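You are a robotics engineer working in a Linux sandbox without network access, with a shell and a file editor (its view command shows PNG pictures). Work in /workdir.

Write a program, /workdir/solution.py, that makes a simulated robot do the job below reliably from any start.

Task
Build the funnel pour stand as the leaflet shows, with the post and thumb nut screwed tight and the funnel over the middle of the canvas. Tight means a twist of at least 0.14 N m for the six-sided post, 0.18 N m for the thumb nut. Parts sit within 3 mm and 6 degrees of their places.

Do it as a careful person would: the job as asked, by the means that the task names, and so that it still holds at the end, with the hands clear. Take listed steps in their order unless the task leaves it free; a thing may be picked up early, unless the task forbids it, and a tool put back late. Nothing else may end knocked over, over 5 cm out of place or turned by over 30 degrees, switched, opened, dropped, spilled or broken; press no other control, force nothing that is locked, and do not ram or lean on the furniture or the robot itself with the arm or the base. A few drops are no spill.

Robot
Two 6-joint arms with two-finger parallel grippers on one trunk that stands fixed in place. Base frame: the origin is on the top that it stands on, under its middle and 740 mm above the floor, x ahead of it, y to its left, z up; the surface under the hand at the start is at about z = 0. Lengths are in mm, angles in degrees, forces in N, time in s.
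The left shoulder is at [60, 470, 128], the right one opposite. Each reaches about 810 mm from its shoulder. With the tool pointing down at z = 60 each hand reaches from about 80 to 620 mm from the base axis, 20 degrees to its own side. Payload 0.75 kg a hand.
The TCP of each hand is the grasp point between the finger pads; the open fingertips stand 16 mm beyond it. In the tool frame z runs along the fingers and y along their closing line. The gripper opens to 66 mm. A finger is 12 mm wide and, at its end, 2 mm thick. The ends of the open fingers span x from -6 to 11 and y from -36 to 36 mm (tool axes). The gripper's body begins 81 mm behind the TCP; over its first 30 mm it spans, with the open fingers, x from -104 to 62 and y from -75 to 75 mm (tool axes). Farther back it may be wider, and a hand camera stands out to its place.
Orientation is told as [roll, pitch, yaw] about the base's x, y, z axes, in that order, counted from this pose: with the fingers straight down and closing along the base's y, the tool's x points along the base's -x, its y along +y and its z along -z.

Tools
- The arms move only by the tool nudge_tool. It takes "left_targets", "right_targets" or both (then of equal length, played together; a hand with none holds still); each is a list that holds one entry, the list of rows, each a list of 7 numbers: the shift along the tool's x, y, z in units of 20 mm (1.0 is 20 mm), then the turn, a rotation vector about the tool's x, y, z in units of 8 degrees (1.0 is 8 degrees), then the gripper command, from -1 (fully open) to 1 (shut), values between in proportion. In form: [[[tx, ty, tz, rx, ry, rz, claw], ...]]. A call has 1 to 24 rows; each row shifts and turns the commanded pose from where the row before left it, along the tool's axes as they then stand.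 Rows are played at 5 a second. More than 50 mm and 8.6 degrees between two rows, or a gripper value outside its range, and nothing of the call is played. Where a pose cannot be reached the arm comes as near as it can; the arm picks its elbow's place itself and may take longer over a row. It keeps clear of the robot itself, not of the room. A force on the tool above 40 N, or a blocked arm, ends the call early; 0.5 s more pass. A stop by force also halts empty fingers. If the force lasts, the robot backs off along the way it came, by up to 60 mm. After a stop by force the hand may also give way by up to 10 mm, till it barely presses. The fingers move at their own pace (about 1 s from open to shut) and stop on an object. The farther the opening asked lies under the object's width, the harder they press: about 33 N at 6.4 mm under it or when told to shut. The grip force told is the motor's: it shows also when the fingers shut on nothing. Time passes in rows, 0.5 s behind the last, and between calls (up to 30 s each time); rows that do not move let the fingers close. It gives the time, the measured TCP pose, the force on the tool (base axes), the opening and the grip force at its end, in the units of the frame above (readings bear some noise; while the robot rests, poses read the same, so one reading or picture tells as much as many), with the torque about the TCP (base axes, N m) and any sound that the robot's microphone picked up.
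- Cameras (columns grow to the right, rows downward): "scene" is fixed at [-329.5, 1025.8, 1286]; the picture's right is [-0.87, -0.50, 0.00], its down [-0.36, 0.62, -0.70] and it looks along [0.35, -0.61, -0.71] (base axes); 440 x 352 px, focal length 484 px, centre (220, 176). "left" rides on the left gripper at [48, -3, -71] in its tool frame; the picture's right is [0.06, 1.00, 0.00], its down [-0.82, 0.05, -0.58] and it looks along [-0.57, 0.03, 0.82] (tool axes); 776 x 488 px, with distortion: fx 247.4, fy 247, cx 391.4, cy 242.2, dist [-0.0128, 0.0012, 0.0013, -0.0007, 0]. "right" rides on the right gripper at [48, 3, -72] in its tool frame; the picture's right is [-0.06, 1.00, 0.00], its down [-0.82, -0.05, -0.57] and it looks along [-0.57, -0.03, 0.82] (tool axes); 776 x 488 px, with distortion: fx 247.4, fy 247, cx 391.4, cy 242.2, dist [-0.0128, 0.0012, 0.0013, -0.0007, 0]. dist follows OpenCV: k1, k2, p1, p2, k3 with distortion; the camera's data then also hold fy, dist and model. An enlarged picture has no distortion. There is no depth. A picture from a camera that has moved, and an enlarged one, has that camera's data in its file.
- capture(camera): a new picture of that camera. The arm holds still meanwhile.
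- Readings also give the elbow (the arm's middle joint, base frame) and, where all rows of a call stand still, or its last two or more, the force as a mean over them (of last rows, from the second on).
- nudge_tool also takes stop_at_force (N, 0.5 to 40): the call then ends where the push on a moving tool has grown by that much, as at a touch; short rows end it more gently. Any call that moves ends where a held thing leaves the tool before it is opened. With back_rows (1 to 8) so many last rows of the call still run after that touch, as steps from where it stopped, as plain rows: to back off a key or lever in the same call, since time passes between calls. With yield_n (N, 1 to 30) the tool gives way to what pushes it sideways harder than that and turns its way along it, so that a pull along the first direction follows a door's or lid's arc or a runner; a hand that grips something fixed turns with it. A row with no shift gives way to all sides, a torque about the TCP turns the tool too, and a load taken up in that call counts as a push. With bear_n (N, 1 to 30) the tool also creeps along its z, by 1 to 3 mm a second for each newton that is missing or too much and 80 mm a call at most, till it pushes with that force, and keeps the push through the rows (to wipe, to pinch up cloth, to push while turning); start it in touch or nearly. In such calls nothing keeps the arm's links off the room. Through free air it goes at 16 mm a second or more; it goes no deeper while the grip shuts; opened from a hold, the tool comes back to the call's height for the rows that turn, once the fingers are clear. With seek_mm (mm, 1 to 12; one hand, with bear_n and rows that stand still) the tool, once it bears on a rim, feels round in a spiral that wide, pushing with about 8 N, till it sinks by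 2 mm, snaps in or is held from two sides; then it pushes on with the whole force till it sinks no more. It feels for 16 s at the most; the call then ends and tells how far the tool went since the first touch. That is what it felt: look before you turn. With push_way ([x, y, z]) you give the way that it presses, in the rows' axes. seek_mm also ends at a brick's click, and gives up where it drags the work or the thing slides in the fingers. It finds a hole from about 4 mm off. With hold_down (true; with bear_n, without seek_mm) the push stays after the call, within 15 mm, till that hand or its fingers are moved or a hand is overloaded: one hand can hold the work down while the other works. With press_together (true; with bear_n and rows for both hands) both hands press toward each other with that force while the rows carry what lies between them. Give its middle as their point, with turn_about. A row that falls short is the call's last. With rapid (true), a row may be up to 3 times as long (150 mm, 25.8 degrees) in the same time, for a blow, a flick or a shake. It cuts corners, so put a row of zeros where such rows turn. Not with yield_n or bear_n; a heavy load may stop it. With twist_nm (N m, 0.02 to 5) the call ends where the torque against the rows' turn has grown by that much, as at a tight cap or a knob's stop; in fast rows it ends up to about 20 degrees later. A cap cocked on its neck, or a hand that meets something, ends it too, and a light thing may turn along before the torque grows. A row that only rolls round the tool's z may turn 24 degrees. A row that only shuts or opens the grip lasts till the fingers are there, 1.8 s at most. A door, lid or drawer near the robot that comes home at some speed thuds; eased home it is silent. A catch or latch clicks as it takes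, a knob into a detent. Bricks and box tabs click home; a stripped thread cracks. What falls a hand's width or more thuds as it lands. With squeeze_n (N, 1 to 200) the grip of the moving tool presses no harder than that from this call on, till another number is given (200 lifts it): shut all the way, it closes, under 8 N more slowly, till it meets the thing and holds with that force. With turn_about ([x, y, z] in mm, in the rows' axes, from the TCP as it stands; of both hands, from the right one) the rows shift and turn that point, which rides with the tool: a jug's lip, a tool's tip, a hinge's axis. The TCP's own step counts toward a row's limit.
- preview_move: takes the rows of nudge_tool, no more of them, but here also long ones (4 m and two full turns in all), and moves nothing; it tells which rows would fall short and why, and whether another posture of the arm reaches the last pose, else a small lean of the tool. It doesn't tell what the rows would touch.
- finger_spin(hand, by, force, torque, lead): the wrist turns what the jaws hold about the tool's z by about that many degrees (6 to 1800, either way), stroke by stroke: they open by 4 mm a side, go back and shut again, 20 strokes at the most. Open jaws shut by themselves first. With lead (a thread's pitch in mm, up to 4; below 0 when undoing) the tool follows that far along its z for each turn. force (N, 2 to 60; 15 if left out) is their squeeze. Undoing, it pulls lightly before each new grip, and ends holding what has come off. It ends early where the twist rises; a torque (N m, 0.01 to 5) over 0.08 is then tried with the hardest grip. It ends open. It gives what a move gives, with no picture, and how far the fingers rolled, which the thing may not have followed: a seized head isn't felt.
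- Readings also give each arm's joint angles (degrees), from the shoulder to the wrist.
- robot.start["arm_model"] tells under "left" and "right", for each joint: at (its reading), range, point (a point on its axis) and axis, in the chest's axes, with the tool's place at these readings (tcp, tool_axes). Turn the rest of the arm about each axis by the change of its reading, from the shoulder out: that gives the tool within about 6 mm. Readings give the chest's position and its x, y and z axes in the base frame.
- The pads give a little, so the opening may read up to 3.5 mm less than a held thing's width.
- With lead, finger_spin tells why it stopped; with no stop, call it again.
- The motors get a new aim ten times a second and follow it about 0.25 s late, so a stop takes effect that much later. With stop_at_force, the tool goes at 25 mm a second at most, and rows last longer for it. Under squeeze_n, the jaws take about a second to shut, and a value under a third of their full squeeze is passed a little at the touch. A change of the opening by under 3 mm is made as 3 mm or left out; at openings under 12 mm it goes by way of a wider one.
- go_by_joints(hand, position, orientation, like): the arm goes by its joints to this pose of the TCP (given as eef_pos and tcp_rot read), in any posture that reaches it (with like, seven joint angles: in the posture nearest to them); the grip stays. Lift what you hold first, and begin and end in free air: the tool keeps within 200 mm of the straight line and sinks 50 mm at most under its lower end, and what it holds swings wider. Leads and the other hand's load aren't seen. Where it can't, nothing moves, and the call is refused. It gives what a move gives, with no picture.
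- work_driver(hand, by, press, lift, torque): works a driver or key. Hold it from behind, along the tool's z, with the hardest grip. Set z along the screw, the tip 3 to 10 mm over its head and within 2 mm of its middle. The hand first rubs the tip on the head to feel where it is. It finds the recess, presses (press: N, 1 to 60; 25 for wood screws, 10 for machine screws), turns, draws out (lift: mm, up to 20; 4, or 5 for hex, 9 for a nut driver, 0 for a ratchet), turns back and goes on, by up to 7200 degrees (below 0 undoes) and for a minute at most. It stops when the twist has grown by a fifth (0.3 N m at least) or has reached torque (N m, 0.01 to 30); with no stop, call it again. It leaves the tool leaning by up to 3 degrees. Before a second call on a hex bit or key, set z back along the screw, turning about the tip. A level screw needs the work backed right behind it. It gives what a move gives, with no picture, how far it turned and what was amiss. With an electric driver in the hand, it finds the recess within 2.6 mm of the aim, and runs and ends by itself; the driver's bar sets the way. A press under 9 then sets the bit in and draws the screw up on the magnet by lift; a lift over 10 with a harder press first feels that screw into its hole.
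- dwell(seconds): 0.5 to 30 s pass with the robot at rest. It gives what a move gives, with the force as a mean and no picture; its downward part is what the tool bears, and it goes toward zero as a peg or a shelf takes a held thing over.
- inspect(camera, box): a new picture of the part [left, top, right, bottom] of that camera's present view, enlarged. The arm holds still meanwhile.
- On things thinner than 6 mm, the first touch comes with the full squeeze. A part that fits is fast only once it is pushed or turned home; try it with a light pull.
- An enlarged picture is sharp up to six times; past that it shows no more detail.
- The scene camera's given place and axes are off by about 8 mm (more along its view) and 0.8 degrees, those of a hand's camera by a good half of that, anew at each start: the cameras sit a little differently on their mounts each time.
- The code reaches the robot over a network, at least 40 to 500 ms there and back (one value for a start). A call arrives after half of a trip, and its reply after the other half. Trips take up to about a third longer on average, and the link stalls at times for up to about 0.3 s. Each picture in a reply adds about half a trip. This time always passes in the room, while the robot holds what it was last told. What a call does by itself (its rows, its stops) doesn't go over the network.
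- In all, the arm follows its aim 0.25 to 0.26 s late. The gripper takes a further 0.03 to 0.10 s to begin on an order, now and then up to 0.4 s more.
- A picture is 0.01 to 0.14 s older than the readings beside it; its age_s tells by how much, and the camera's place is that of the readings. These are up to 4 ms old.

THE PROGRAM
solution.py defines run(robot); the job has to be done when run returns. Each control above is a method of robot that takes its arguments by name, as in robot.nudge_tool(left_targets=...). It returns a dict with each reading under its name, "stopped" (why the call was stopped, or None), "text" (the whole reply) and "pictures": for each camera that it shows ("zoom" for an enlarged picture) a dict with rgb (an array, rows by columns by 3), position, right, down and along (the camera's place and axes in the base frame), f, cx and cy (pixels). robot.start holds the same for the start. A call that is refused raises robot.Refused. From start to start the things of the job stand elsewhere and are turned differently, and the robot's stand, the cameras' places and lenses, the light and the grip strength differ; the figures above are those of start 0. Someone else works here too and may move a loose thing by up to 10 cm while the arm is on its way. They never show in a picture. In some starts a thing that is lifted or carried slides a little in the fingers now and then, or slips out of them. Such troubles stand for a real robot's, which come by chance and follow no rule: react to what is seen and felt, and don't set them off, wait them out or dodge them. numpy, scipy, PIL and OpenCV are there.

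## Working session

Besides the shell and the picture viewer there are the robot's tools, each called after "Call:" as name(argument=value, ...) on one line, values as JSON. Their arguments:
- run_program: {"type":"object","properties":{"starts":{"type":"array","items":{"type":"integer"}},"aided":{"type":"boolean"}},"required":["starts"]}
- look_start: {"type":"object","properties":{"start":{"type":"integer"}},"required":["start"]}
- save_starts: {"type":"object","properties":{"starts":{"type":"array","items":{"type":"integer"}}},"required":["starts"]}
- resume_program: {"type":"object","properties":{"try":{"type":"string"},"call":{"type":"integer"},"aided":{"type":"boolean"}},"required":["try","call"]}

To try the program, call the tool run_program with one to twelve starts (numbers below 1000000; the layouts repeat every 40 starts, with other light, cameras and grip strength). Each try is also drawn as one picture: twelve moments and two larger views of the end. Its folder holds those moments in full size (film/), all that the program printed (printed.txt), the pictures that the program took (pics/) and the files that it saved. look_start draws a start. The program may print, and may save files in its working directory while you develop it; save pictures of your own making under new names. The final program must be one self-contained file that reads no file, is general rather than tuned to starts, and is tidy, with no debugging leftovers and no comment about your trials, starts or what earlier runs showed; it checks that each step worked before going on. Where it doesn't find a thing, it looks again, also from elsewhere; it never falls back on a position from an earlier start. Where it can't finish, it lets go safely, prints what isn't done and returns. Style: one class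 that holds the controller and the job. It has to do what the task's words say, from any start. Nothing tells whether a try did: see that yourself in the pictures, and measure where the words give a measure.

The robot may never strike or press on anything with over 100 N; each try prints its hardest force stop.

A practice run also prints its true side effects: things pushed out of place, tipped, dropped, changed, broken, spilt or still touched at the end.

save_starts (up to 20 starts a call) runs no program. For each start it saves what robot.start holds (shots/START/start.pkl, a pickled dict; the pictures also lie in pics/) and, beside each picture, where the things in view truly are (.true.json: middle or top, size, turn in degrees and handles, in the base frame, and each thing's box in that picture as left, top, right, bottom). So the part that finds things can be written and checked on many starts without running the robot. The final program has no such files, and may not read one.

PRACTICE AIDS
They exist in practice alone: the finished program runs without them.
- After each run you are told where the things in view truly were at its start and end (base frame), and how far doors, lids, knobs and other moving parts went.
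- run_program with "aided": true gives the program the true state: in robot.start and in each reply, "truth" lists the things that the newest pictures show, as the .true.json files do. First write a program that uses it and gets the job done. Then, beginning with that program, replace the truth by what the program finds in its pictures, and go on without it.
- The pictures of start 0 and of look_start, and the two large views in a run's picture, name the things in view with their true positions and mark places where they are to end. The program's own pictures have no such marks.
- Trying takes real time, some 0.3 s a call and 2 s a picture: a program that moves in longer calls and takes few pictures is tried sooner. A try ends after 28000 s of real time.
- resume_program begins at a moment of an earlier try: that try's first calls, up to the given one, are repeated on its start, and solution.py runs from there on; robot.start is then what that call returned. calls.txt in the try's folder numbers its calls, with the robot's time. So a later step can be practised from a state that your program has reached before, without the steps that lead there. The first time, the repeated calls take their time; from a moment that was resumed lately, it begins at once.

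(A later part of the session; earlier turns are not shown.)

```bash
cd /workdir; mkdir -p dev; cat > dev/truth.py <<'E'
import json
def truth(s):
    d={}
    for c in ['scene','left','right']:
        t=json.load(open(f'/workdir/shots/{s}/pics/000_{c}.true.json'))
        for x in t['things']:
            d[(x['name'],tuple(x.get('centre',[])))]=x
    o={}
    for k in sorted(d): o.setdefault(k[0],[]).append(d[k])
    return o
E
cd dev; python3 -c "
from truth import truth
def f(x): 
    c=x['centre']; return '%d,%d,%d/%d%s'%(c[0],c[1],c[2],x['yaw'],('*T%d'%x['tilt'] if x['tilt'] else ''))
for names in [['drip pan','funnel board','riser board','funnel stand leaflet','six-sided post','small canvas'],['canvas riser'],['spacer sleeve','pouring funnel','funnel divider','thumb nut','ring arm']]:
  print(names)
  for s in range(40):
    t=truth(s)
    print(s,' | '.join(' '.join(f(x) for x in t.get(n,[])) for n in names))
al=set()
for s in range(40): al|=set(truth(s))
print(al)
"
```

```text
['drip pan', 'funnel board', 'riser board', 'funnel stand leaflet', 'six-sided post', 'small canvas']
0 212,6,11/-179 | 315,-255,31/-90 | 314,267,21/-90 | 575,-2,133/-91 | 405,-335,82/90 | 274,267,49/-90
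1 355,10,11/-90 | 365,-255,31/-90 | 365,275,21/-90 | 648,54,133/-90 | 455,-335,82/90 | 325,275,49/-90
2 305,10,11/-90 | 315,-255,31/-90 | 315,275,21/-90 | 588,4,133/-88 | 405,-335,82/90 | 275,275,49/-90
3 335,10,11/-94 | 315,-255,31/-90 | 342,275,21/-92 | 592,25,133/-91 | 405,-335,82/90 | 302,276,49/-92
4 276,8,11/89 | 322,-257,31/-94 | 312,292,21/-93 | 579,-11,133/-90 | 406,-344,82/86 | 272,294,49/-93
5 334,-39,11/100 | 365,-305,31/-90 | 376,231,21/-97 | 648,-9,133/-91 | 455,-385,82/90 | 336,237,49/-97
6 374,-48,11/-84 | 365,-305,31/-90 | 365,225,21/-90 | 635,-76,133/-88 | 455,-385,82/90 | 325,225,49/-90
7 336,-84,11/-95 | 315,-355,31/-90 | 315,175,21/-90 | 585,-90,133/-90 | 405,-435,82/90 | 275,175,49/-90
8 350,-27,11/177 | 315,-305,31/-90 | 308,224,21/-87 | 595,-27,133/-89 | 405,-385,82/90 | 268,222,49/-87
9 355,10,11/-90 | 365,-255,31/-90 | 358,274,21/-86 | 625,-54,133/-91 | 455,-335,82/90 | 318,271,49/-86
10 382,69,11/-92 | 351,-213,31/-97 | 365,325,21/-90 | 635,60,133/-90 | 432,-303,82/83 | 325,325,49/-90
11 306,15,11/-97 | 365,-255,31/-90 | 373,281,21/-84 | 626,29,133/-90 | 455,-335,82/90 | 333,277,49/-84
12 308,-37,11/99 | 365,-305,31/-90 | 365,225,21/-90 | 634,-51,133/-92 | 455,-385,82/90 | 325,225,49/-90
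13 319,18,11/95 | 315,-255,31/-90 | 315,275,21/-90 | 575,-48,133/-89 | 405,-335,82/90 | 275,275,49/-90
14 349,12,11/-90 | 365,-255,31/-90 | 369,275,21/-93 | 640,0,133/-92 | 455,-335,82/90 | 329,276,49/-93
15 301,17,11/-93 | 315,-255,31/-90 | 315,275,21/-90 | 571,11,133/-86 | 405,-335,82/90 | 275,275,49/-90
16 224,5,11/82 | 315,-255,31/-90 | 315,275,21/-90 | 573,53,133/-90 | 405,-335,82/90 | 275,275,49/-90
17 231,-54,11/-84 | 315,-305,31/-90 | 319,221,21/-86 | 595,-29,133/-90 | 405,-385,82/90 | 280,218,49/-86
18 230,9,11/13 | 315,-255,31/-90 | 315,275,21/-90 | 591,7,133/-88 | 405,-335,82/90 | 275,275,49/-90
19 374,46,11/-178 | 365,-205,31/-90 | 373,330,21/-90 | 637,79,133/-88 | 455,-285,82/90 | 333,330,49/-90
20 309,14,11/-96 | 315,-255,31/-90 | 315,275,21/-90 | 579,17,133/-86 | 405,-335,82/90 | 275,275,49/-90
21 332,-48,11/-84 | 315,-305,31/-90 | 324,216,21/-90 | 585,-86,133/-89 | 405,-385,82/90 | 284,216,49/-90
22 293,-42,11/-88 | 315,-305,31/-90 | 324,225,21/-85 | 597,-40,133/-89 | 405,-385,82/90 | 284,222,49/-85
23 349,61,11/-90 | 365,-205,31/-90 | 365,325,21/-90 | 631,15,133/-93 | 455,-285,82/90 | 325,325,49/-90
24 241,55,11/-106 | 365,-205,31/-90 | 365,325,21/-90 | 635,60,133/-90 | 455,-285,82/90 | 325,325,49/-90
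25 360,2,11/-91 | 368,-260,31/-90 | 371,291,21/-96 | 630,27,133/-93 |  | 331,296,49/-96
26 319,-51,11/8 | 312,-315,31/-88 | 316,210,21/-87 | 576,-36,133/-88 | 404,-392,82/92 | 276,208,49/-87
27 380,-34,11/-92 | 365,-305,31/-90 | 365,225,21/-90 | 625,-7,133/-86 | 455,-385,82/90 | 325,225,49/-90
28 385,-95,11/91 | 365,-355,31/-90 | 370,191,21/-85 | 643,-69,133/-88 | 455,-435,82/90 | 330,188,49/-85
29 335,-1,11/-8 | 315,-255,31/-90 | 313,282,21/-86 | 584,-31,133/-90 | 405,-335,82/90 | 273,279,49/-86
30 352,70,11/-89 | 365,-205,31/-90 | 365,325,21/-90 | 643,27,133/-88 | 455,-285,82/90 | 325,325,49/-90
31 319,6,11/-83 | 315,-255,31/-90 | 313,279,21/-90 | 590,-4,133/-88 | 405,-335,82/90 | 273,279,49/-90
32 296,-38,11/171 | 315,-305,31/-90 | 315,225,21/-90 | 584,-25,133/-89 | 405,-385,82/90 | 275,225,49/-90
33 367,-38,11/-91 | 365,-305,31/-90 | 365,225,21/-90 | 634,-34,133/-92 | 455,-385,82/90 | 325,225,49/-90
34 355,10,11/-90 | 365,-255,31/-90 | 365,275,21/-90 | 639,35,133/-90 | 455,-335,82/90 | 325,275,49/-90
35 360,29,11/-90 | 315,-265,31/-91 | 315,275,21/-90 | 591,36,133/-91 | 403,-348,82/89 | 275,275,49/-90
36 289,12,11/92 | 315,-278,31/-89 | 322,283,21/-93 | 592,7,133/-92 | 406,-356,82/91 | 282,285,49/-93
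37 347,-55,11/-87 | 359,-314,31/-95 | 363,232,21/-87 | 644,-43,133/-91 | 441,-402,82/85 | 323,230,49/-87
38 267,4,11/90 | 315,-255,31/-90 | 333,279,21/-90 | 584,-38,133/-90 | 405,-335,82/90 | 293,280,49/-90
39 305,10,11/-90 | 315,-255,31/-90 | 315,275,21/-90 | 585,10,133/-90 | 405,-335,82/90 | 275,275,49/-90
['canvas riser']
0 231,174,21/-126 341,199,21/-122 376,340,21/59 411,261,21/-42
1 259,136,12/-10*T94 320,158,19/10*T24 411,187,21/75 461,334,21/-79
2 233,168,21/-152 331,141,12/0*T94 342,226,21/100 392,276,21/80
3 269,182,21/-5 372,223,21/61 402,168,21/78 412,331,21/8
4 323,184,21/70 374,191,21/4 396,319,21/32 397,390,21/83
5 254,182,21/3 357,139,21/-81 421,195,21/-67 449,292,21/105
6 247,129,21/42 367,121,21/-130 439,257,21/7 455,344,19/-81*T19
7 263,83,21/102 359,129,21/86 378,293,19/14*T21 381,76,21/-110
8 338,122,21/-16 393,315,21/93 396,257,21/93 403,164,21/40
9 307,171,21/82 357,176,21/89 399,246,21/159 407,159,19/-29*T20
10 363,217,21/117 397,282,21/-9 445,273,21/-142 455,354,21/90
11 406,246,21/-70 420,204,21/-171 451,393,21/-143 464,308,21/131
12 262,171,21/175 402,182,21/53 455,151,21/116 458,292,21/-124
13 242,185,21/170 390,252,21/50 404,175,21/89 405,304,21/90
14 272,189,21/15 379,155,19/41*T20 398,230,21/-35 451,332,21/7
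15 250,166,21/175 404,406,15/123 405,246,21/90 405,304,21/90
16 292,171,21/153 347,172,21/59 355,229,21/-117 415,210,21/-164
17 210,128,21/57 342,121,21/45 383,309,21/-148 396,187,21/-50
18 206,189,21/-36 379,262,21/55 396,193,21/63 405,362,21/90
19 411,231,21/179 462,418,21/90 463,244,21/90 463,302,21/90
20 200,239,21/79 358,205,21/-94 405,246,21/90 413,411,15/110
21 268,129,21/1 389,218,21/-64 405,305,21/0 413,128,21/90
22 273,125,21/-71 350,109,19/37*T21 364,198,21/77 402,305,21/65
23 258,236,21/16 361,216,21/65 433,421,21/-124 463,366,21/59
24 357,232,21/-46 405,295,21/-20 446,461,12/-164*T94 460,252,21/57
25 352,157,12/-169*T94 427,248,21/42 448,304,21/75 464,350,21/1
26 358,147,21/59 401,205,21/-85 401,302,21/93 411,129,21/93
27 431,304,21/13 436,106,19/-3*T19 455,254,21/90 461,363,15/-162
28 322,93,21/-168 399,74,19/-150*T20 457,227,21/95 462,102,21/82
29 372,197,21/-13 379,374,21/-16 405,260,21/94
30 265,221,21/155 333,227,21/-167 430,355,21/-51 453,297,21/114
31 201,223,21/-151 376,300,21/-63 379,377,21/-21 403,250,21/90
32 206,138,21/105 347,141,21/75 381,267,21/-125 405,138,21/90
33 309,127,21/-41 417,188,21/-16 431,319,21/-95 454,237,21/2
34 282,157,19/52*T22 376,174,21/-171 432,369,21/-138 455,304,21/90
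35 292,182,21/55 351,206,21/88 405,362,21/90 415,182,21/-33
36 282,193,21/136 367,178,21/-111 388,366,21/-179 412,245,21/-101
37 399,137,21/-27 429,221,21/-153 432,275,21/-76 448,323,21/93
38 271,178,21/-68 380,215,21/-35 399,283,21/130 408,414,12/-156*T94
39 352,229,21/-71 358,174,21/178 393,322,21/126
['spacer sleeve', 'pouring funnel', 'funnel divider', 'thumb nut', 'ring arm']
0 428,-219,31/15 | 411,-123,23/-41*T72 | 273,-154,28/-146 | 193,-189,14/-64 | 284,-293,16/175
1 458,-123,17/-40*T69 | 484,-233,43/-1 | 379,-182,28/137 | 242,-204,14/103 | 335,-300,16/-90
2 435,-288,31/-30 | 431,-154,43/-74 | 330,-164,28/-59 | 211,-240,14/13 | 285,-300,16/-90
3 352,-173,31/50 | 446,-153,23/-58*T72 | 348,-258,28/-75 | 154,-287,8/111 | 305,-343,16/-83
4 349,-360,31/-133 | 408,-261,43/83 | 265,-180,28/106 | 138,-211,8/143 | 288,-300,16/-94
5 441,-316,31/-35 | 440,-245,49/90 | 306,-216,28/-34 | 224,-231,8/49 | 336,-347,16/-65
6 515,-211,9/91*T90 | 440,-245,49/90 | 370,-219,28/-9 | 193,-267,8/7 | 338,-353,16/76
7 322,-299,31/153 | 451,-319,22/-154*T73 |  | 142,-313,8/80 | 313,-421,16/-153
8 479,-260,9/95*T90 | 332,-229,43/169 | 246,-220,28/-110 | 151,-273,8/-81 | 340,-384,16/-2
9 530,-352,9/-90*T90 | 428,-133,29/-115*T61 | 355,-195,28/110 | 234,-193,11/-30*T40 | 340,-313,16/-102
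10 431,-85,9/-4*T90 | 485,-121,43/166 | 279,-113,28/61 | 241,-183,14/128 | 331,-284,16/-107
11 521,-332,9/88*T90 | 497,-228,37/4 | 372,-165,28/-64 | 198,-229,8/43 | 346,-323,16/-149
12 517,-340,9/-94*T90 | 440,-245,49/90 | 360,-297,28/113 | 284,-290,14/61 | 331,-395,16/-113
13 375,-154,31/50 | 155,-178,20/-81*T67 | 284,-205,28/160 | 206,-242,14/102 | 285,-300,16/-90
14 454,-261,31/-101 | 470,-130,23/43*T73 | 329,-189,28/-106 | 187,-192,8/-171 | 380,-334,16/-1
15 468,-313,9/-100*T90 | 390,-195,49/90 | 203,-137,26/113*T19 | 202,-240,14/-174 | 285,-300,16/-90
16 337,-212,31/-75 | 390,-195,49/90 | 272,-206,28/-167 | 149,-275,8/16 | 285,-300,16/-90
17 417,-346,31/-36 | 454,-234,22/79*T74 | 285,-257,28/-2 | 224,-256,14/-6 | 295,-336,16/-96
18 466,-283,25/35 | 386,-110,20/33*T67 | 305,-195,28/110 | 184,-217,11/-115*T41 | 275,-322,16/-54
19 416,-304,31/-55 | 440,-145,49/90 | 289,-159,28/29 | 200,-219,8/-9 | 335,-250,16/-90
20 475,-250,9/-92*T90 | 390,-195,49/90 | 302,-147,28/-3 | 137,-191,8/11 | 287,-295,16/81
21 437,-339,31/-60 | 390,-245,49/90 | 299,-215,28/109 | 173,-272,8/-38 | 277,-362,16/-174
22 484,-400,9/-88*T90 | 456,-271,22/-56*T73 | 334,-252,28/114 | 146,-278,8/-18 | 285,-350,16/-90
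23 385,-72,17/8*T70 | 492,-109,22/-20*T74 | 335,-150,28/-65 | 192,-244,8/61 | 335,-250,16/-90
24 515,-107,14/-64*T79 | 498,-203,37/-48 | 355,-145,28/110 | 275,-130,14/90 | 335,-250,16/-90
25 458,-285,31/90 | 443,-200,49/90 | 359,-159,28/-100 | 195,-186,8/-62 | 337,-305,16/-90
26 402,-337,31/92 | 384,-253,49/92 | 299,-256,28/112 | 195,-253,14/166 | 283,-362,16/-88
27 488,-334,31/-79 | 440,-245,49/90 | 260,-186,26/91*T12 | 186,-326,8/-85 | 335,-350,16/-90
28 460,-353,31/0 | 380,-281,43/153 | 273,-256,28/59 | 257,-339,14/-1 | 335,-400,16/-90
29 464,-166,14/85*T80 | 390,-195,49/90 | 299,-175,28/-100 | 229,-223,14/118 | 285,-300,16/-90
30 488,-217,31/-66 | 440,-145,49/90 | 341,-143,28/147 | 256,-140,14/-148 | 335,-250,16/-90
31 349,-355,31/172 | 437,-256,22/48*T73 | 249,-222,28/156 | 136,-242,8/-97 | 285,-300,16/-90
32 210,-203,31/-78 | 390,-245,49/90 | 247,-261,28/-150 | 153,-313,8/-108 | 285,-350,16/-90
33 467,-303,31/134 | 388,-217,43/-180 | 297,-199,28/15 | 250,-259,14/-87 | 325,-359,16/-113
34 487,-284,31/-43 | 278,-157,43/92 | 352,-152,28/109 | 230,-215,8/91*T3 | 335,-300,16/-90
35 247,-239,31/134 | 391,-207,49/89 | 297,-143,25/-140*T14 | 198,-199,14/-149 | 283,-310,16/-91
36 261,-217,31/58 | 432,-164,22/147*T73 | 331,-209,28/-37 | 213,-212,14/-97 | 285,-324,16/-89
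37 517,-236,9/-98*T90 | 477,-339,43/-141 | 365,-277,28/-119 | 257,-278,14/99 | 324,-355,16/-95
38 472,-258,9/-90*T90 | 437,-156,43/89 | 297,-176,28/-10 | 145,-222,8/-137 | 275,-330,16/-173
39 416,-262,31/179 | 439,-111,20/169*T66 | 288,-225,28/-119 | 183,-232,11/-86*T29 | 285,-300,16/-90
{'yellow towel', 'small canvas', 'red painting t-shirt', 'pouring funnel', 'six-sided post', 'canvas riser', 'drip pan', 'funnel board', 'spacer sleeve', 'riser board', 'ring arm', 'funnel divider', 'funnel stand leaflet', 'thumb nut'}
```

```bash
cd /workdir; cat > solution.py <<'E'
import numpy as np, pickle
from scipy.spatial.transform import Rotation as Rot
R0=np.diag([-1.,1,-1])
def pose(r,h):
    return np.array(r[h+'_eef_pos']), Rot.from_euler('xyz',r[h+'_tcp_rot'],degrees=True).as_matrix()@R0
def rows(p,R,p1,R1,claw):
    d=p1-p; rv=Rot.from_matrix(R.T@R1).as_rotvec(degrees=True)
    n=int(max(1,np.ceil(np.linalg.norm(d)/30),np.ceil(np.linalg.norm(rv)/7)))
    out=[]
    for i in range(n):
        out.append(list(R.T@d/n/20)+list(rv/n/8)+[claw])
        R=R@Rot.from_rotvec(rv/n,degrees=True).as_matrix()
    return out
def run(robot):
    r=robot.start
    print([m for m in dir(robot) if not m.startswith('_')])
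    p,R=pose(r,'left')
    R1=Rot.from_euler('xyz',[0,-35,0],degrees=True).as_matrix()@R0
    r=robot.nudge_tool(left_targets=[rows(p,R,np.array([400,0,330.]),R1,-1)])
    print(r['text']); print(r.keys(), list(r['pictures']))
    r=robot.capture(camera='left'); print(r['text']); print(r.keys())
    for box in [[200,60,600,330],[250,100,400,220],[390,100,540,220],[250,200,400,320],[390,200,540,320]]:
        r=robot.inspect(camera='left',box=box); print(r['text'], {k:(v.shape if k=='rgb' else v) for k,v in r['pictures']['zoom'].items()})
    for i in range(3):
        r=robot.nudge_tool(left_targets=[[[0,0,0,0,0,0,-1]]])
        print(r['text'])
E
```

```text
(no output)
```

Call:
run_program(starts=[0])

```text
start 0: the program ran to its end; ended at 7 s after 10 calls; force stops 0; side effects: none; picture: runs/003_start0/film.png
truly, at the start (base frame, mm): drip pan middle [212.0, 6.0, 11.0], turned -179.0 degrees; canvas riser middle [376.0, 340.0, 21.0], turned 59.0 degrees; canvas riser middle [341.0, 199.0, 21.0], turned -122.0 degrees; canvas riser middle [411.0, 261.0, 21.0], turned -42.0 degrees; canvas riser middle [231.0, 174.0, 21.0], turned -126.0 degrees; small canvas middle [274.0, 267.0, 49.0], turned -90.0 degrees; spacer sleeve middle [428.0, -219.0, 31.0], turned 15.0 degrees; ring arm middle [284.0, -293.0, 16.0], turned 175.0 degrees; pouring funnel middle [411.0, -123.0, 23.0], turned -41.0 degrees; funnel divider middle [273.0, -154.0, 28.0], turned -146.0 degrees; six-sided post middle [405.0, -335.0, 82.0], turned 90.0 degrees; thumb nut middle [193.0, -189.0, 14.0], turned -64.0 degrees; funnel board middle [315.0, -255.0, 31.0], turned -90.0 degrees; riser board middle [314.0, 267.0, 21.0], turned -90.0 degrees; funnel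 stand leaflet middle [575.0, -2.0, 133.0], turned -91.0 degrees; red painting t-shirt middle [256.0, -529.0, 35.0], its own corners (two of the hem, then the upper outer ends) [[197.0, -553.0, 1.0], [247.0, -506.0, 1.0], [362.0, -539.0, 1.0], [281.0, -568.0, 1.0]], the middle of its top edge [272.0, -550.0, 77.0], 17% lying open
truly, at the end (base frame, mm): drip pan middle [212.0, 6.0, 11.0], turned -179.0 degrees; canvas riser middle [376.0, 340.0, 21.0], turned 59.0 degrees; canvas riser middle [341.0, 199.0, 21.0], turned -122.0 degrees; canvas riser middle [411.0, 261.0, 21.0], turned -42.0 degrees; small canvas middle [274.0, 267.0, 49.0], turned -90.0 degrees; spacer sleeve middle [428.0, -219.0, 31.0], turned 15.0 degrees; ring arm middle [284.0, -293.0, 16.0], turned 175.0 degrees; pouring funnel middle [411.0, -123.0, 23.0], turned -41.0 degrees; funnel divider middle [273.0, -154.0, 28.0], turned -146.0 degrees; six-sided post middle [405.0, -335.0, 82.0], turned 90.0 degrees; thumb nut middle [193.0, -189.0, 14.0], turned -64.0 degrees; funnel board middle [315.0, -255.0, 31.0], turned -90.0 degrees; funnel stand leaflet middle [575.0, -2.0, 133.0], turned -91.0 degrees; riser board middle [314.0, 267.0, 21.0], turned -90.0 degrees; red painting t-shirt middle [256.0, -529.0, 35.0], its own corners (two of the hem, then the upper outer ends) [[197.0, -553.0, 1.0], [247.0, -506.0, 1.0], [362.0, -539.0, 1.0], [281.0, -568.0, 1.0]], the middle of its top edge [272.0, -550.0, 77.0], 17% lying open
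98, 'rgb': (487, 776, 3)}
t: 4.6
left_eef_pos: [372.0, 49.2, 307.4]
left_tcp_rot: [0.2, -22.2, -0.4]
left_contact_force: [-4.0, 8.3, -4.4]
left_mean force: [-4.37, 8.19, -4.09]
left_wrist_torque: [-0.04, 0.05, -0.07]
left_finger_gap: 66.0
left_grasp_force: 0.1
left_joint angles: [60.6, 38.9, 0.0, 16.9, -20.7, 111.6, 50.4]
left_elbow: [175.0, 265.1, 324.2]
right_eef_pos: [313.6, -160.9, 241.9]
right_tcp_rot: [-0.5, 0.6, 0.3]
right_contact_force: [-0.7, -0.1, -0.1]
right_mean force: [-0.11, 0.24, -0.21]
right_wrist_torque: [-0.06, -0.05, -0.04]
right_finger_gap: 66.0
right_grasp_force: 0.0
right_joint angles: [50.5, 8.6, 0.0, 76.4, 0.2, 95.8, 50.2]
right_elbow: [125.9, -390.1, 416.1]
left joints allow a turn about the tool's z of: [220.0, -120.0]
chest position: [0.2, 0.1, 128.1]
chest axes: [[1.0, 0.0, 0.0], [0.0, 1.0, 0.0], [0.0, 0.0, 1.0]]
t: 5.5
left_eef_pos: [372.0, 49.2, 307.4]
left_tcp_rot: [0.2, -22.2, -0.4]
left_contact_force: [-4.4, 7.1, -2.6]
left_mean force: [-4.08, 8.01, -3.35]
left_wrist_torque: [-0.05, 0.09, -0.06]
left_finger_gap: 66.0
left_grasp_force: 0.0
left_joint angles: [60.6, 38.9, 0.0, 16.9, -20.7, 111.6, 50.4]
left_elbow: [175.0, 265.1, 324.2]
right_eef_pos: [313.6, -160.9, 241.9]
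right_tcp_rot: [-0.5, 0.6, 0.3]
right_contact_force: [0.1, 0.3, -0.1]
right_mean force: [-0.13, 0.25, 0.11]
right_wrist_torque: [-0.04, -0.08, 0.0]
right_finger_gap: 66.0
right_grasp_force: 0.1
right_joint angles: [50.5, 8.6, 0.0, 76.4, 0.2, 95.7, 50.2]
right_elbow: [125.9, -390.1, 416.1]
left joints allow a turn about the tool's z of: [220.0, -120.0]
chest position: [0.2, 0.1, 128.1]
chest axes: [[1.0, 0.0, 0.0], [0.0, 1.0, 0.0], [0.0, 0.0, 1.0]]
t: 6.5
left_eef_pos: [372.0, 49.1, 307.4]
left_tcp_rot: [0.2, -22.2, -0.4]
left_contact_force: [-4.3, 7.6, -3.0]
left_mean force: [-4.12, 7.07, -2.85]
left_wrist_torque: [-0.07, 0.07, -0.06]
left_finger_gap: 66.0
left_grasp_force: 0.1
left_joint angles: [60.6, 39.0, 0.0, 16.9, -20.7, 111.6, 50.4]
left_elbow: [175.0, 265.1, 324.2]
right_eef_pos: [313.6, -160.9, 241.9]
right_tcp_rot: [-0.5, 0.6, 0.3]
right_contact_force: [-0.4, -0.6, -0.1]
right_mean force: [0.19, -0.21, 0.33]
right_wrist_torque: [-0.03, -0.04, 0.01]
right_finger_gap: 66.0
right_grasp_force: 0.0
right_joint angles: [50.5, 8.6, 0.0, 76.4, 0.2, 95.7, 50.2]
right_elbow: [125.9, -390.1, 416.1]
left joints allow a turn about the tool's z of: [220.0, -120.0]
chest position: [0.2, 0.1, 128.1]
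chest axes: [[1.0, 0.0, 0.0], [0.0, 1.0, 0.0], [0.0, 0.0, 1.0]]
```

```bash
cd /workdir; ls -R runs/003_start0; head -70 runs/003_start0/printed.txt; cat runs/003_start0/calls.txt
```

```text
runs/003_start0:
calls.txt
film
film.png
pics
printed.txt
solution.py

runs/003_start0/film:
00_0s.png
01_0s.png
02_0s.png
03_6s.png
04_6s.png
05_6s.png
06_6s.png
07_6s.png
08_6s.png
09_7s.png
10_7s.png
11_7s.png

runs/003_start0/pics:
000_left.json
000_left.png
000_right.json
000_right.png
000_scene.json
000_scene.png
002_left.json
002_left.png
003_zoom.json
003_zoom.png
004_zoom.json
004_zoom.png
005_zoom.json
005_zoom.png
006_zoom.json
006_zoom.png
007_zoom.json
007_zoom.png
['Refused', 'start']
t: 1.5
left_eef_pos: [371.6, 49.4, 305.5]
left_tcp_rot: [0.6, -21.9, -0.6]
left_contact_force: [-6.2, 9.7, -5.0]
left_wrist_torque: [-0.09, 0.04, -0.09]
left_finger_gap: 66.0
left_grasp_force: 0.0
left_joint angles: [60.6, 38.9, 0.0, 17.4, -20.6, 111.6, 50.4]
left_elbow: [175.0, 265.1, 324.2]
left hand out of reach, approached as far as the arm can: row 4 (row 4: the arm is stretched; short by 6.0 mm and 1.0 degrees)
right_eef_pos: [313.6, -160.9, 241.9]
right_tcp_rot: [-0.5, 0.6, 0.3]
right_contact_force: [0.3, 0.1, -0.7]
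right_wrist_torque: [-0.09, -0.07, 0.0]
right_finger_gap: 66.0
right_grasp_force: 0.1
right_joint angles: [50.5, 8.6, 0.0, 76.5, 0.2, 95.8, 50.2]
right_elbow: [125.9, -390.1, 416.1]
left joints allow a turn about the tool's z of: [220.0, -120.0]
chest position: [0.2, 0.1, 128.1]
chest axes: [[1.0, 0.0, 0.0], [0.0, 1.0, 0.0], [0.0, 0.0, 1.0]]
dict_keys(['stopped', 'text', 't', 'left_eef_pos', 'left_tcp_rot', 'left_contact_force', 'left_wrist_torque', 'left_finger_gap', 'left_grasp_force', 'left_joint angles', 'left_elbow', 'left hand out of reach, approached as far as the arm can', 'right_eef_pos', 'right_tcp_rot', 'right_contact_force', 'right_wrist_torque', 'right_finger_gap', 'right_grasp_force', 'right_joint angles', 'right_elbow', "left joints allow a turn about the tool's z of", 'chest position', 'chest axes', 'pictures']) []
taken
dict_keys(['stopped', 'text', 'taken', 'pictures'])
1.77 times; it has an f, cx and cy of its own {'position': array([301. ,  47.7, 355.3]), 'right': array([-0.0514,  0.9985, -0.0186]), 'down': array([0.5404, 0.0435, 0.8402]), 'along': array([ 0.8398,  0.0331, -0.5419]), 'f': 438.7, 'cx': 371.3, 'cy': 330.2, 'age_s': 0.095, 'rgb': (487, 776, 3)}
4.01 times; it has an f, cx and cy of its own {'position': array([301. ,  47.7, 355.3]), 'right': array([-0.0514,  0.9985, -0.0187]), 'down': array([0.5404, 0.0436, 0.8403]), 'along': array([ 0.8399,  0.0331, -0.5418]), 'f': 991.1, 'cx': 656.1, 'cy': 576.4, 'age_s': 0.099, 'rgb': (487, 776, 3)}
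4.00 times; it has an f, cx and cy of its own {'position': array([301. ,  47.7, 355.3]), 'right': array([-0.0515,  0.9985, -0.0188]), 'down': array([0.5403, 0.0437, 0.8403]), 'along': array([ 0.8399,  0.0331, -0.5418]), 'f': 988.4, 'cx': 90.5, 'cy': 576.1, 'age_s': 0.083, 'rgb': (487, 776, 3)}
4.04 times; it has an f, cx and cy of its own {'position': array([301. ,  47.7, 355.3]), 'right': array([-0.0515,  0.9985, -0.0189]), 'down': array([0.5402, 0.0437, 0.8404]), 'along': array([ 0.84  ,  0.033 , -0.5417]), 'f': 1000.0, 'cx': 657.4, 'cy': 171.9, 'age_s': 0.09, 'rgb': (487, 776, 3)}
4.03 times; it has an f, cx and cy of its own {'position': array([301. ,  47.7, 355.3]), 'right': array([-0.0515,  0.9985, -0.019 ]), 'down': array([0.5402, 0.0438, 0.8404]), 'along': array([ 0.84  ,  0.033 , -0.5416]), 'f': 997.3, 'cx': 89.3, 'cy': 172.0, 'age_s': 0.098, 'rgb': (487, 776, 3)}
t: 4.6
left_eef_pos: [372.0, 49.2, 307.4]
left_tcp_rot: [0.2, -22.2, -0.4]
left_contact_force: [-4.0, 8.3, -4.4]
left_mean force: [-4.37, 8.19, -4.09]
left_wrist_torque: [-0.04, 0.05, -0.07]
left_finger_gap: 66.0
left_grasp_force: 0.1
left_joint angles: [60.6, 38.9, 0.0, 16.9, -20.7, 111.6, 50.4]
left_elbow: [175.0, 265.1, 324.2]
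right_eef_pos: [313.6, -160.9, 241.9]
right_tcp_rot: [-0.5, 0.6, 0.3]
right_contact_force: [-0.7, -0.1, -0.1]
right_mean force: [-0.11, 0.24, -0.21]
right_wrist_torque: [-0.06, -0.05, -0.04]
right_finger_gap: 66.0
right_grasp_force: 0.0
right_joint angles: [50.5, 8.6, 0.0, 76.4, 0.2, 95.8, 50.2]
right_elbow: [125.9, -390.1, 416.1]
left joints allow a turn about the tool's z of: [220.0, -120.0]
chest position: [0.2, 0.1, 128.1]
chest axes: [[1.0, 0.0, 0.0], [0.0, 1.0, 0.0], [0.0, 0.0, 1.0]]
t: 5.5
left_eef_pos: [372.0, 49.2, 307.4]
left_tcp_rot: [0.2, -22.2, -0.4]
left_contact_force: [-4.4, 7.1, -2.6]
left_mean force: [-4.08, 8.01, -3.35]
left_wrist_torque: [-0.05, 0.09, -0.06]
left_finger_gap: 66.0
left_grasp_force: 0.0
left_joint angles: [60.6, 38.9, 0.0, 16.9, -20.7, 111.6, 50.4]
left_elbow: [175.0, 265.1, 324.2]
right_eef_pos: [313.6, -160.9, 241.9]
right_tcp_rot: [-0.5, 0.6, 0.3]
right_contact_force: [0.1, 0.3, -0.1]
right_mean force: [-0.13, 0.25, 0.11]
right_wrist_torque: [-0.04, -0.08, 0.0]
right_finger_gap: 66.0
right_grasp_force: 0.1
right_joint angles: [50.5, 8.6, 0.0, 76.4, 0.2, 95.7, 50.2]
1 1.5 s nudge_tool
2 1.8 s capture
3 2.1 s inspect
4 2.5 s inspect
5 2.8 s inspect
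6 3.2 s inspect
7 3.5 s inspect
8 4.6 s nudge_tool
9 5.5 s nudge_tool
10 6.5 s nudge_tool
```

```bash
cd /workdir; python3 -c "
import cv2,numpy as np
d='runs/003_start0/pics/'
r=lambda n: cv2.rotate(cv2.imread(d+n),cv2.ROTATE_180)
cv2.imwrite('pics/a.png',np.vstack([np.hstack([r('002_left.png')[:487],r('003_zoom.png')]),np.hstack([r('007_zoom.png'),r('006_zoom.png')]),np.hstack([r('005_zoom.png'),r('004_zoom.png')])]))
"
```

```text
(no output)
```

View /workdir/pics/a.png

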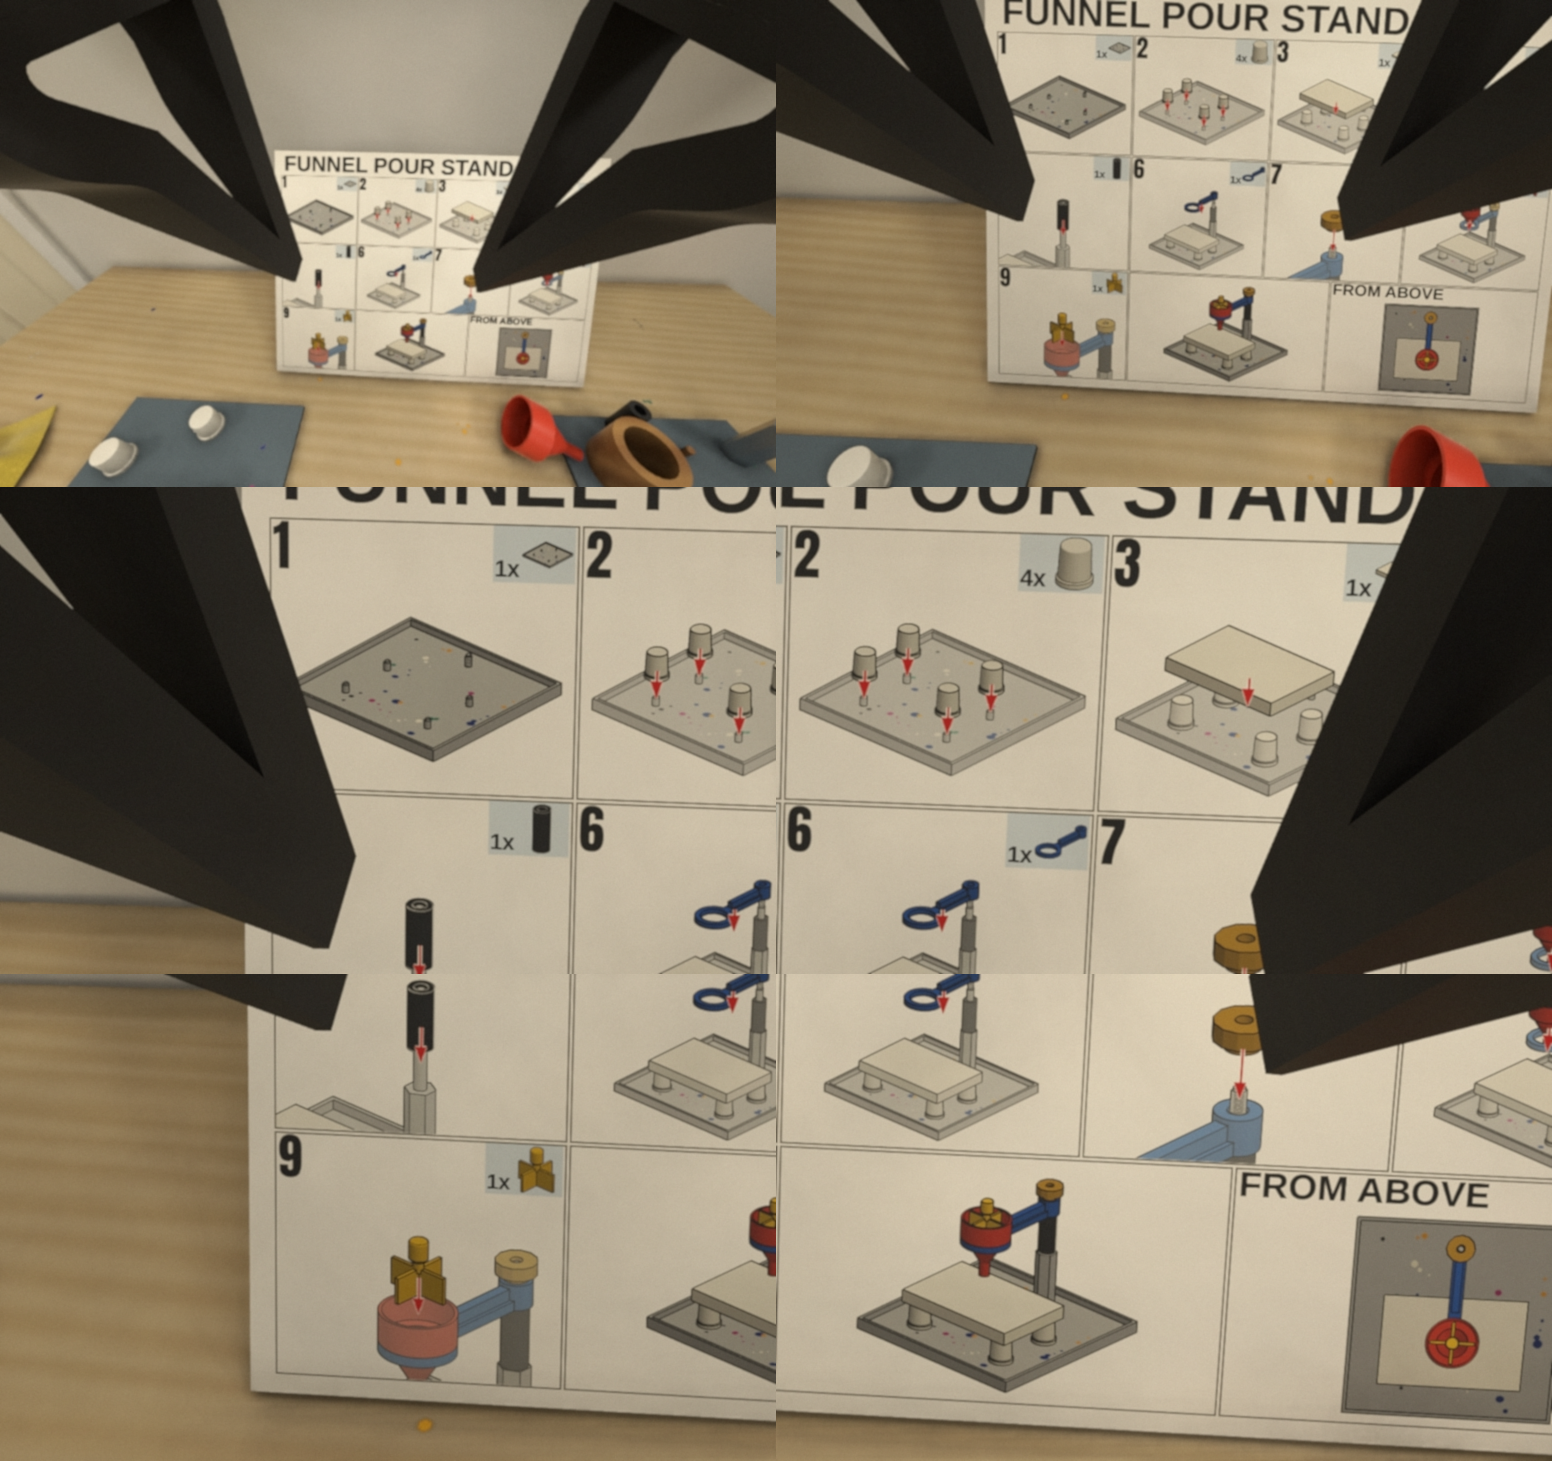

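View /workdir/runs/003_start0/film.png

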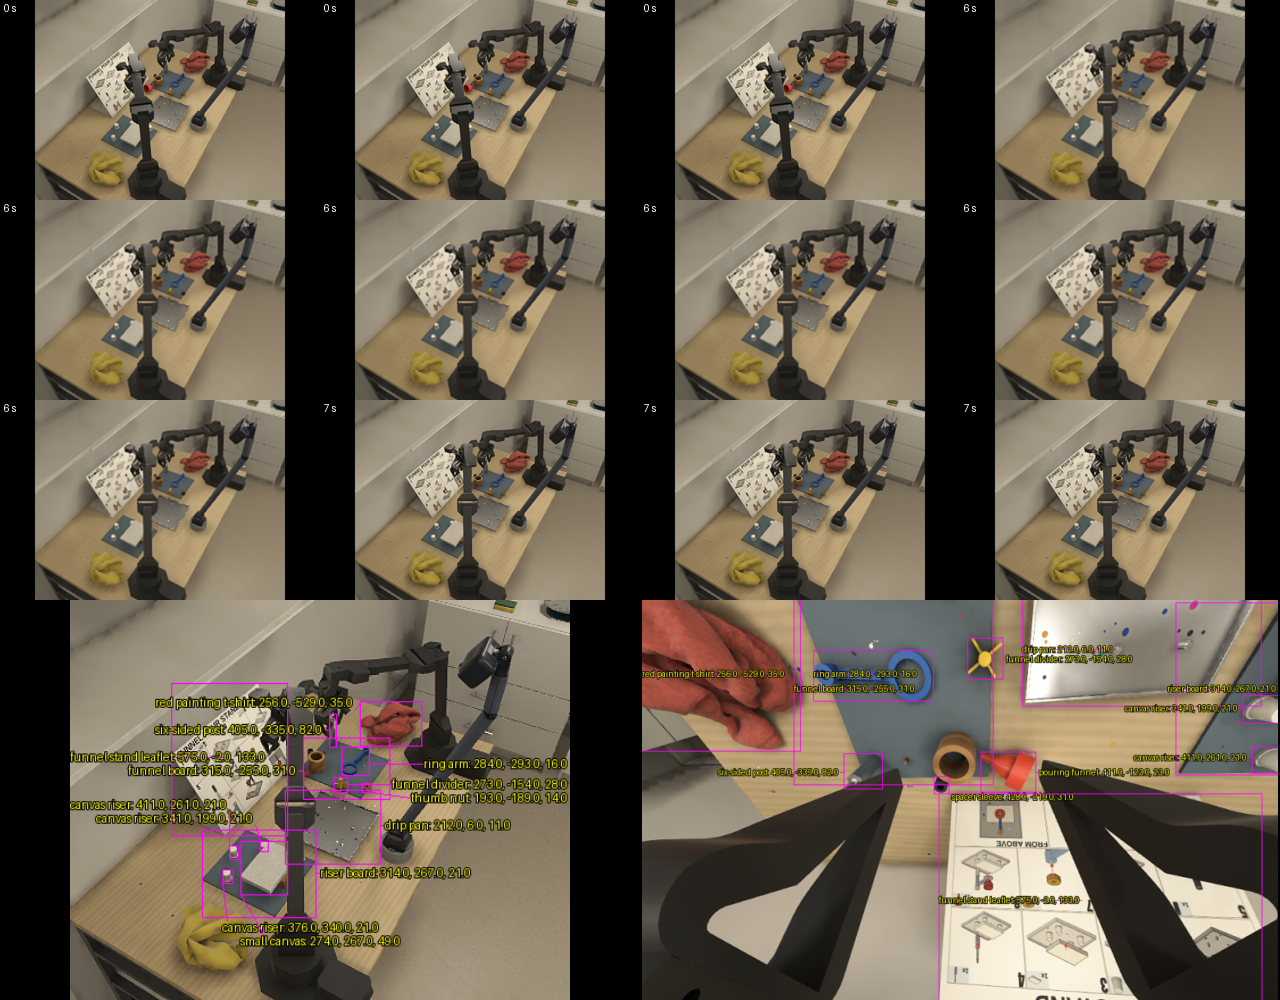

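```bash
cd /workdir; cat > dev/lib0.py <<'E'
import numpy as np, pickle, os
from scipy.spatial.transform import Rotation as Rot
R0=np.diag([-1.,1,-1])
def rot(rpy): return Rot.from_euler('xyz',rpy,degrees=True).as_matrix()@R0
def pose(r,h):
    return np.array(r[h+'_eef_pos']), rot(r[h+'_tcp_rot'])
def rows(p,R,p1,R1,claw,step=30,n=None):
    d=p1-p; rv=Rot.from_matrix(R.T@R1).as_rotvec(degrees=True)
    n=n or int(max(1,np.ceil(np.linalg.norm(d)/step),np.ceil(np.linalg.norm(rv)/8)))
    out=[]
    for i in range(n):
        out.append([float(v) for v in list(R.T@d/n/20)+list(rv/n/8)+[claw]])
        R=R@Rot.from_rotvec(rv/n,degrees=True).as_matrix()
    return out
class Bot:
    def __init__(s,robot):
        s.robot=robot; s.r=robot.start; s.cmd={h:pose(s.r,h) for h in ('left','right')}; s.claw={'left':-1,'right':-1}
        s.log=[]
    def go(s,h,p,rpy,step=30,extra=0,verbose=True,**kw):
        p=np.array(p,float); R=rot(rpy) if np.ndim(rpy)==1 else rpy
        rr=rows(*s.cmd[h],p,R,s.claw[h],step)+[[0]*6+[s.claw[h]]]*extra
        for i in range(0,len(rr),24):
            s.r=s.robot.nudge_tool(**{h+'_targets':[rr[i:i+24]]},**kw)
        s.cmd[h]=(p,R)
        q,Q=pose(s.r,h)
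        if verbose: print(h,'cmd',p.round(1),'err',(q-p).round(1),Rot.from_matrix(Q@R.T).as_rotvec(degrees=True).round(1),'F',s.r[h+'_contact_force'],'T',s.r[h+'_wrist_torque'],'q',s.r[h+'_joint angles'],s.r['stopped'] or '',[ (k,v) for k,v in s.r.items() if 'reach' in k])
    def grip(s,h,c,**kw):
        s.claw[h]=c
        s.r=s.robot.nudge_tool(**{h+'_targets':[[[0]*6+[c]]]},**kw)
        print('grip',s.r[h+'_finger_gap'],s.r[h+'_grasp_force'])
    def rest(s,t=0.5):
        s.r=s.robot.dwell(seconds=t)
    def shot(s,cam,box=None,tag=''):
        r=s.robot.capture(camera=cam) if box is None else s.robot.inspect(camera=cam,box=[int(round(b)) for b in box])
        p=r['pictures'][cam if box is None else 'zoom']
        s.log.append(dict(cam=cam,box=box,tag=tag,pic=p,r={k:v for k,v in s.r.items() if k not in('pictures',)},truth=r.get('truth'),cmd=dict(s.cmd)))
        return p
    def save(s,name):
        pickle.dump(dict(start=s.robot.start,log=s.log),open(name,'wb'))
def project(p,X):
    d=np.asarray(X,float)-p['position']
    z=d@p['along']
    return np.stack([p['cx']+p['f']*(d@p['right'])/z,p['cy']+p['f']*(d@p['down'])/z],-1)
E
cat > solution.py <<'E'
import sys; sys.path.insert(0,'/workdir/dev')
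from lib0 import *
import os,time
def run(robot):
    print(os.getcwd(), os.cpu_count())
    b=Bot(robot); h='right'
    b.go(h,[280,-250,150],[0,0,0])
    for i in range(3):
        b.rest(); print(b.r[h+'_eef_pos'],b.r[h+'_tcp_rot'],b.r[h+'_mean force'])
    p=np.array([280,-250,150.])
    for ax in range(3):
        print('axis',ax)
        for sg in [1]*6+[-1]*10+[1]*4:
            p[ax]+=sg*1.5
            b.go(h,p,[0,0,0])
    for sg in [1]*4+[-1]*6:
        b.go(h,p,Rot.from_euler('y',sg,degrees=True).as_matrix()@b.cmd[h][1])
    b.rest(5); print(b.r['text'])
E
```

```text
(no output)
```

Call:
run_program(starts=[39])

```text
start 39: the program ran to its end; ended at 77 s after 75 calls; force stops 0; side effects: none; picture: runs/004_start39/film.png
truly, at the start (base frame, mm): drip pan middle [305.0, 10.0, 11.0], turned -90.0 degrees; canvas riser middle [352.0, 229.0, 21.0], turned -71.0 degrees; canvas riser middle [393.0, 322.0, 21.0], turned 126.0 degrees; canvas riser middle [358.0, 174.0, 21.0], turned 178.0 degrees; small canvas middle [275.0, 275.0, 49.0], turned -90.0 degrees; spacer sleeve middle [416.0, -262.0, 31.0], turned 179.0 degrees; ring arm middle [285.0, -300.0, 16.0], turned -90.0 degrees; pouring funnel middle [439.0, -111.0, 20.0], turned 169.0 degrees; funnel divider middle [288.0, -225.0, 28.0], turned -119.0 degrees; six-sided post middle [405.0, -335.0, 82.0], turned 90.0 degrees; thumb nut middle [183.0, -232.0, 11.0], turned -86.0 degrees; funnel board middle [315.0, -255.0, 31.0], turned -90.0 degrees; funnel stand leaflet middle [585.0, 10.0, 133.0], turned -90.0 degrees; riser board middle [315.0, 275.0, 21.0], turned -90.0 degrees; red painting t-shirt middle [256.0, -529.0, 35.0], its own corners (two of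 the hem, then the upper outer ends) [[196.0, -553.0, 1.0], [247.0, -506.0, 1.0], [362.0, -540.0, 1.0], [280.0, -568.0, 1.0]], the middle of its top edge [272.0, -550.0, 77.0], 17% lying open
truly, at the end (base frame, mm): drip pan middle [305.0, 10.0, 11.0], turned -90.0 degrees; canvas riser middle [352.0, 229.0, 21.0], turned -71.0 degrees; canvas riser middle [393.0, 322.0, 21.0], turned 126.0 degrees; canvas riser middle [358.0, 174.0, 21.0], turned 178.0 degrees; small canvas middle [275.0, 275.0, 49.0], turned -90.0 degrees; spacer sleeve middle [416.0, -262.0, 31.0], turned 179.0 degrees; ring arm middle [285.0, -300.0, 16.0], turned -90.0 degrees; pouring funnel middle [439.0, -111.0, 20.0], turned 169.0 degrees; funnel divider middle [288.0, -225.0, 28.0], turned -119.0 degrees; six-sided post middle [405.0, -335.0, 82.0], turned 90.0 degrees; thumb nut middle [183.0, -232.0, 11.0], turned -86.0 degrees; funnel board middle [315.0, -255.0, 31.0], turned -90.0 degrees; funnel stand leaflet middle [585.0, 10.0, 133.0], turned -90.0 degrees; red painting t-shirt middle [256.0, -529.0, 35.0], its own corners (two of the hem, then the upper outer ends) [[196.0, -553.0, 1.0], [247.0, -506.0, 1.0], [362.0, -540.0, 1.0], [280.0, -568.0, 1.0]], the middle of its top edge [272.0, -550.0, 77.0], 17% lying open; riser board middle [315.0, 275.0, 21.0], turned -90.0 degrees
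  []
right cmd [ 280. -250.  150.] err [-0.8 -1.3 -1.5] [-0.1  0.   0. ] F [-3.0, -3.2, -4.3] T [0.28, -0.24, 0.04] q [45.0, -7.0, 0.0, 113.5, 0.0, 73.7, 44.9]  []
right cmd [ 280. -250.  150.] err [-0.9 -0.7  0.4] [-0.1 -0.8  0. ] F [-5.6, -6.4, -4.3] T [0.22, -0.33, -0.02] q [45.0, -7.0, 0.0, 113.1, 0.2, 74.2, 44.9]  []
right cmd [ 280. -250.  150.] err [-1.3 -0.8  0. ] [ 0.2 -0.2 -0. ] F [-6.4, -5.3, -2.8] T [0.19, -0.33, 0.03] q [44.2, -6.4, 0.0, 112.6, 1.5, 75.0, 43.7]  []
right cmd [ 280. -250.  150.] err [-1.3 -0.6  0.3] [ 0.1 -0.6 -0. ] F [-5.6, -4.8, -2.6] T [0.19, -0.35, -0.02] q [44.0, -6.1, 0.0, 112.1, 1.8, 75.6, 43.4]  []
right cmd [ 280. -250.  150.] err [-0.6 -1.2  0.4] [ 0.2 -0.3 -0. ] F [-5.9, -5.1, -4.4] T [0.17, -0.32, -0.01] q [43.2, -5.6, 0.0, 111.6, 2.8, 76.6, 42.4]  []
right cmd [ 280. -250.  150.] err [ 0.1 -0.2  0.4] [ 0.1  0.1 -0. ] F [2.0, 0.5, 2.2] T [-0.19, 0.32, -0.03] q [43.5, -5.6, 0.0, 111.6, 2.3, 76.2, 42.9]  []
right cmd [ 280. -250.  150.] err [ 1.1  0.  -1.5] [-0.1  0.3  0. ] F [8.3, 6.3, 2.7] T [-0.18, 0.32, -0.03] q [43.8, -5.6, 0.0, 111.9, 1.7, 75.4, 43.3]  []
right cmd [ 280. -250.  150.] err [ 1.   0.1 -2. ] [-0.4  0.4 -0.1] F [7.6, 6.3, 2.7] T [-0.2, 0.31, 0.01] q [44.4, -5.9, 0.0, 112.3, 0.8, 74.9, 44.2]  []
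right cmd [ 280. -250.  150.] err [ 0.3  0.6 -1.6] [-0.4  0.2 -0.1] F [8.0, 7.4, 2.3] T [-0.18, 0.3, -0.04] q [45.1, -6.5, 0.0, 112.9, -0.1, 74.0, 45.2]  []
right cmd [ 280. -250.  150.] err [ 1.1  0.3 -1.2] [-0.1  0.6 -0. ] F [6.7, 6.8, 1.2] T [-0.21, 0.33, 0.0] q [45.1, -6.8, 0.0, 113.2, -0.4, 73.5, 45.2]  []
right cmd [ 280. -250.  150.] err [ 0.7  0.2 -1.8] [-0.4  0.1 -0. ] F [7.6, 7.5, 1.7] T [-0.2, 0.32, -0.02] q [46.0, -7.4, 0.0, 113.9, -1.7, 72.4, 46.4]  []
t: 77.2
left_eef_pos: [347.7, 56.4, 210.6]
left_tcp_rot: [0.9, 0.6, -0.3]
left_contact_force: [-1.7, 1.8, -0.6]
left_mean force: [-2.07, 2.82, -0.91]
left_wrist_torque: [-0.04, -0.05, 0.06]
left_finger_gap: 66.0
left_grasp_force: 0.0
left_joint angles: [55.2, 33.2, 0.0, 44.5, 0.0, 103.4, 54.8]
left_elbow: [182.2, 293.9, 345.9]
right_eef_pos: [280.5, -250.2, 148.1]
right_tcp_rot: [-0.4, -2.0, 0.0]
right_contact_force: [5.7, 5.6, 0.8]
right_mean force: [6.59, 6.33, 1.44]
right_wrist_torque: [-0.15, 0.24, -0.02]
right_finger_gap: 66.0
right_grasp_force: 0.0
right_joint angles: [46.0, -7.5, 0.0, 114.1, -1.7, 72.3, 46.4]
right_elbow: [74.0, -456.0, 433.0]
chest position: [-0.0, 0.1, 128.0]
chest axes: [[1.0, 0.0, 0.0], [0.0, 1.0, 0.0], [0.0, 0.0, 1.0]]
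```

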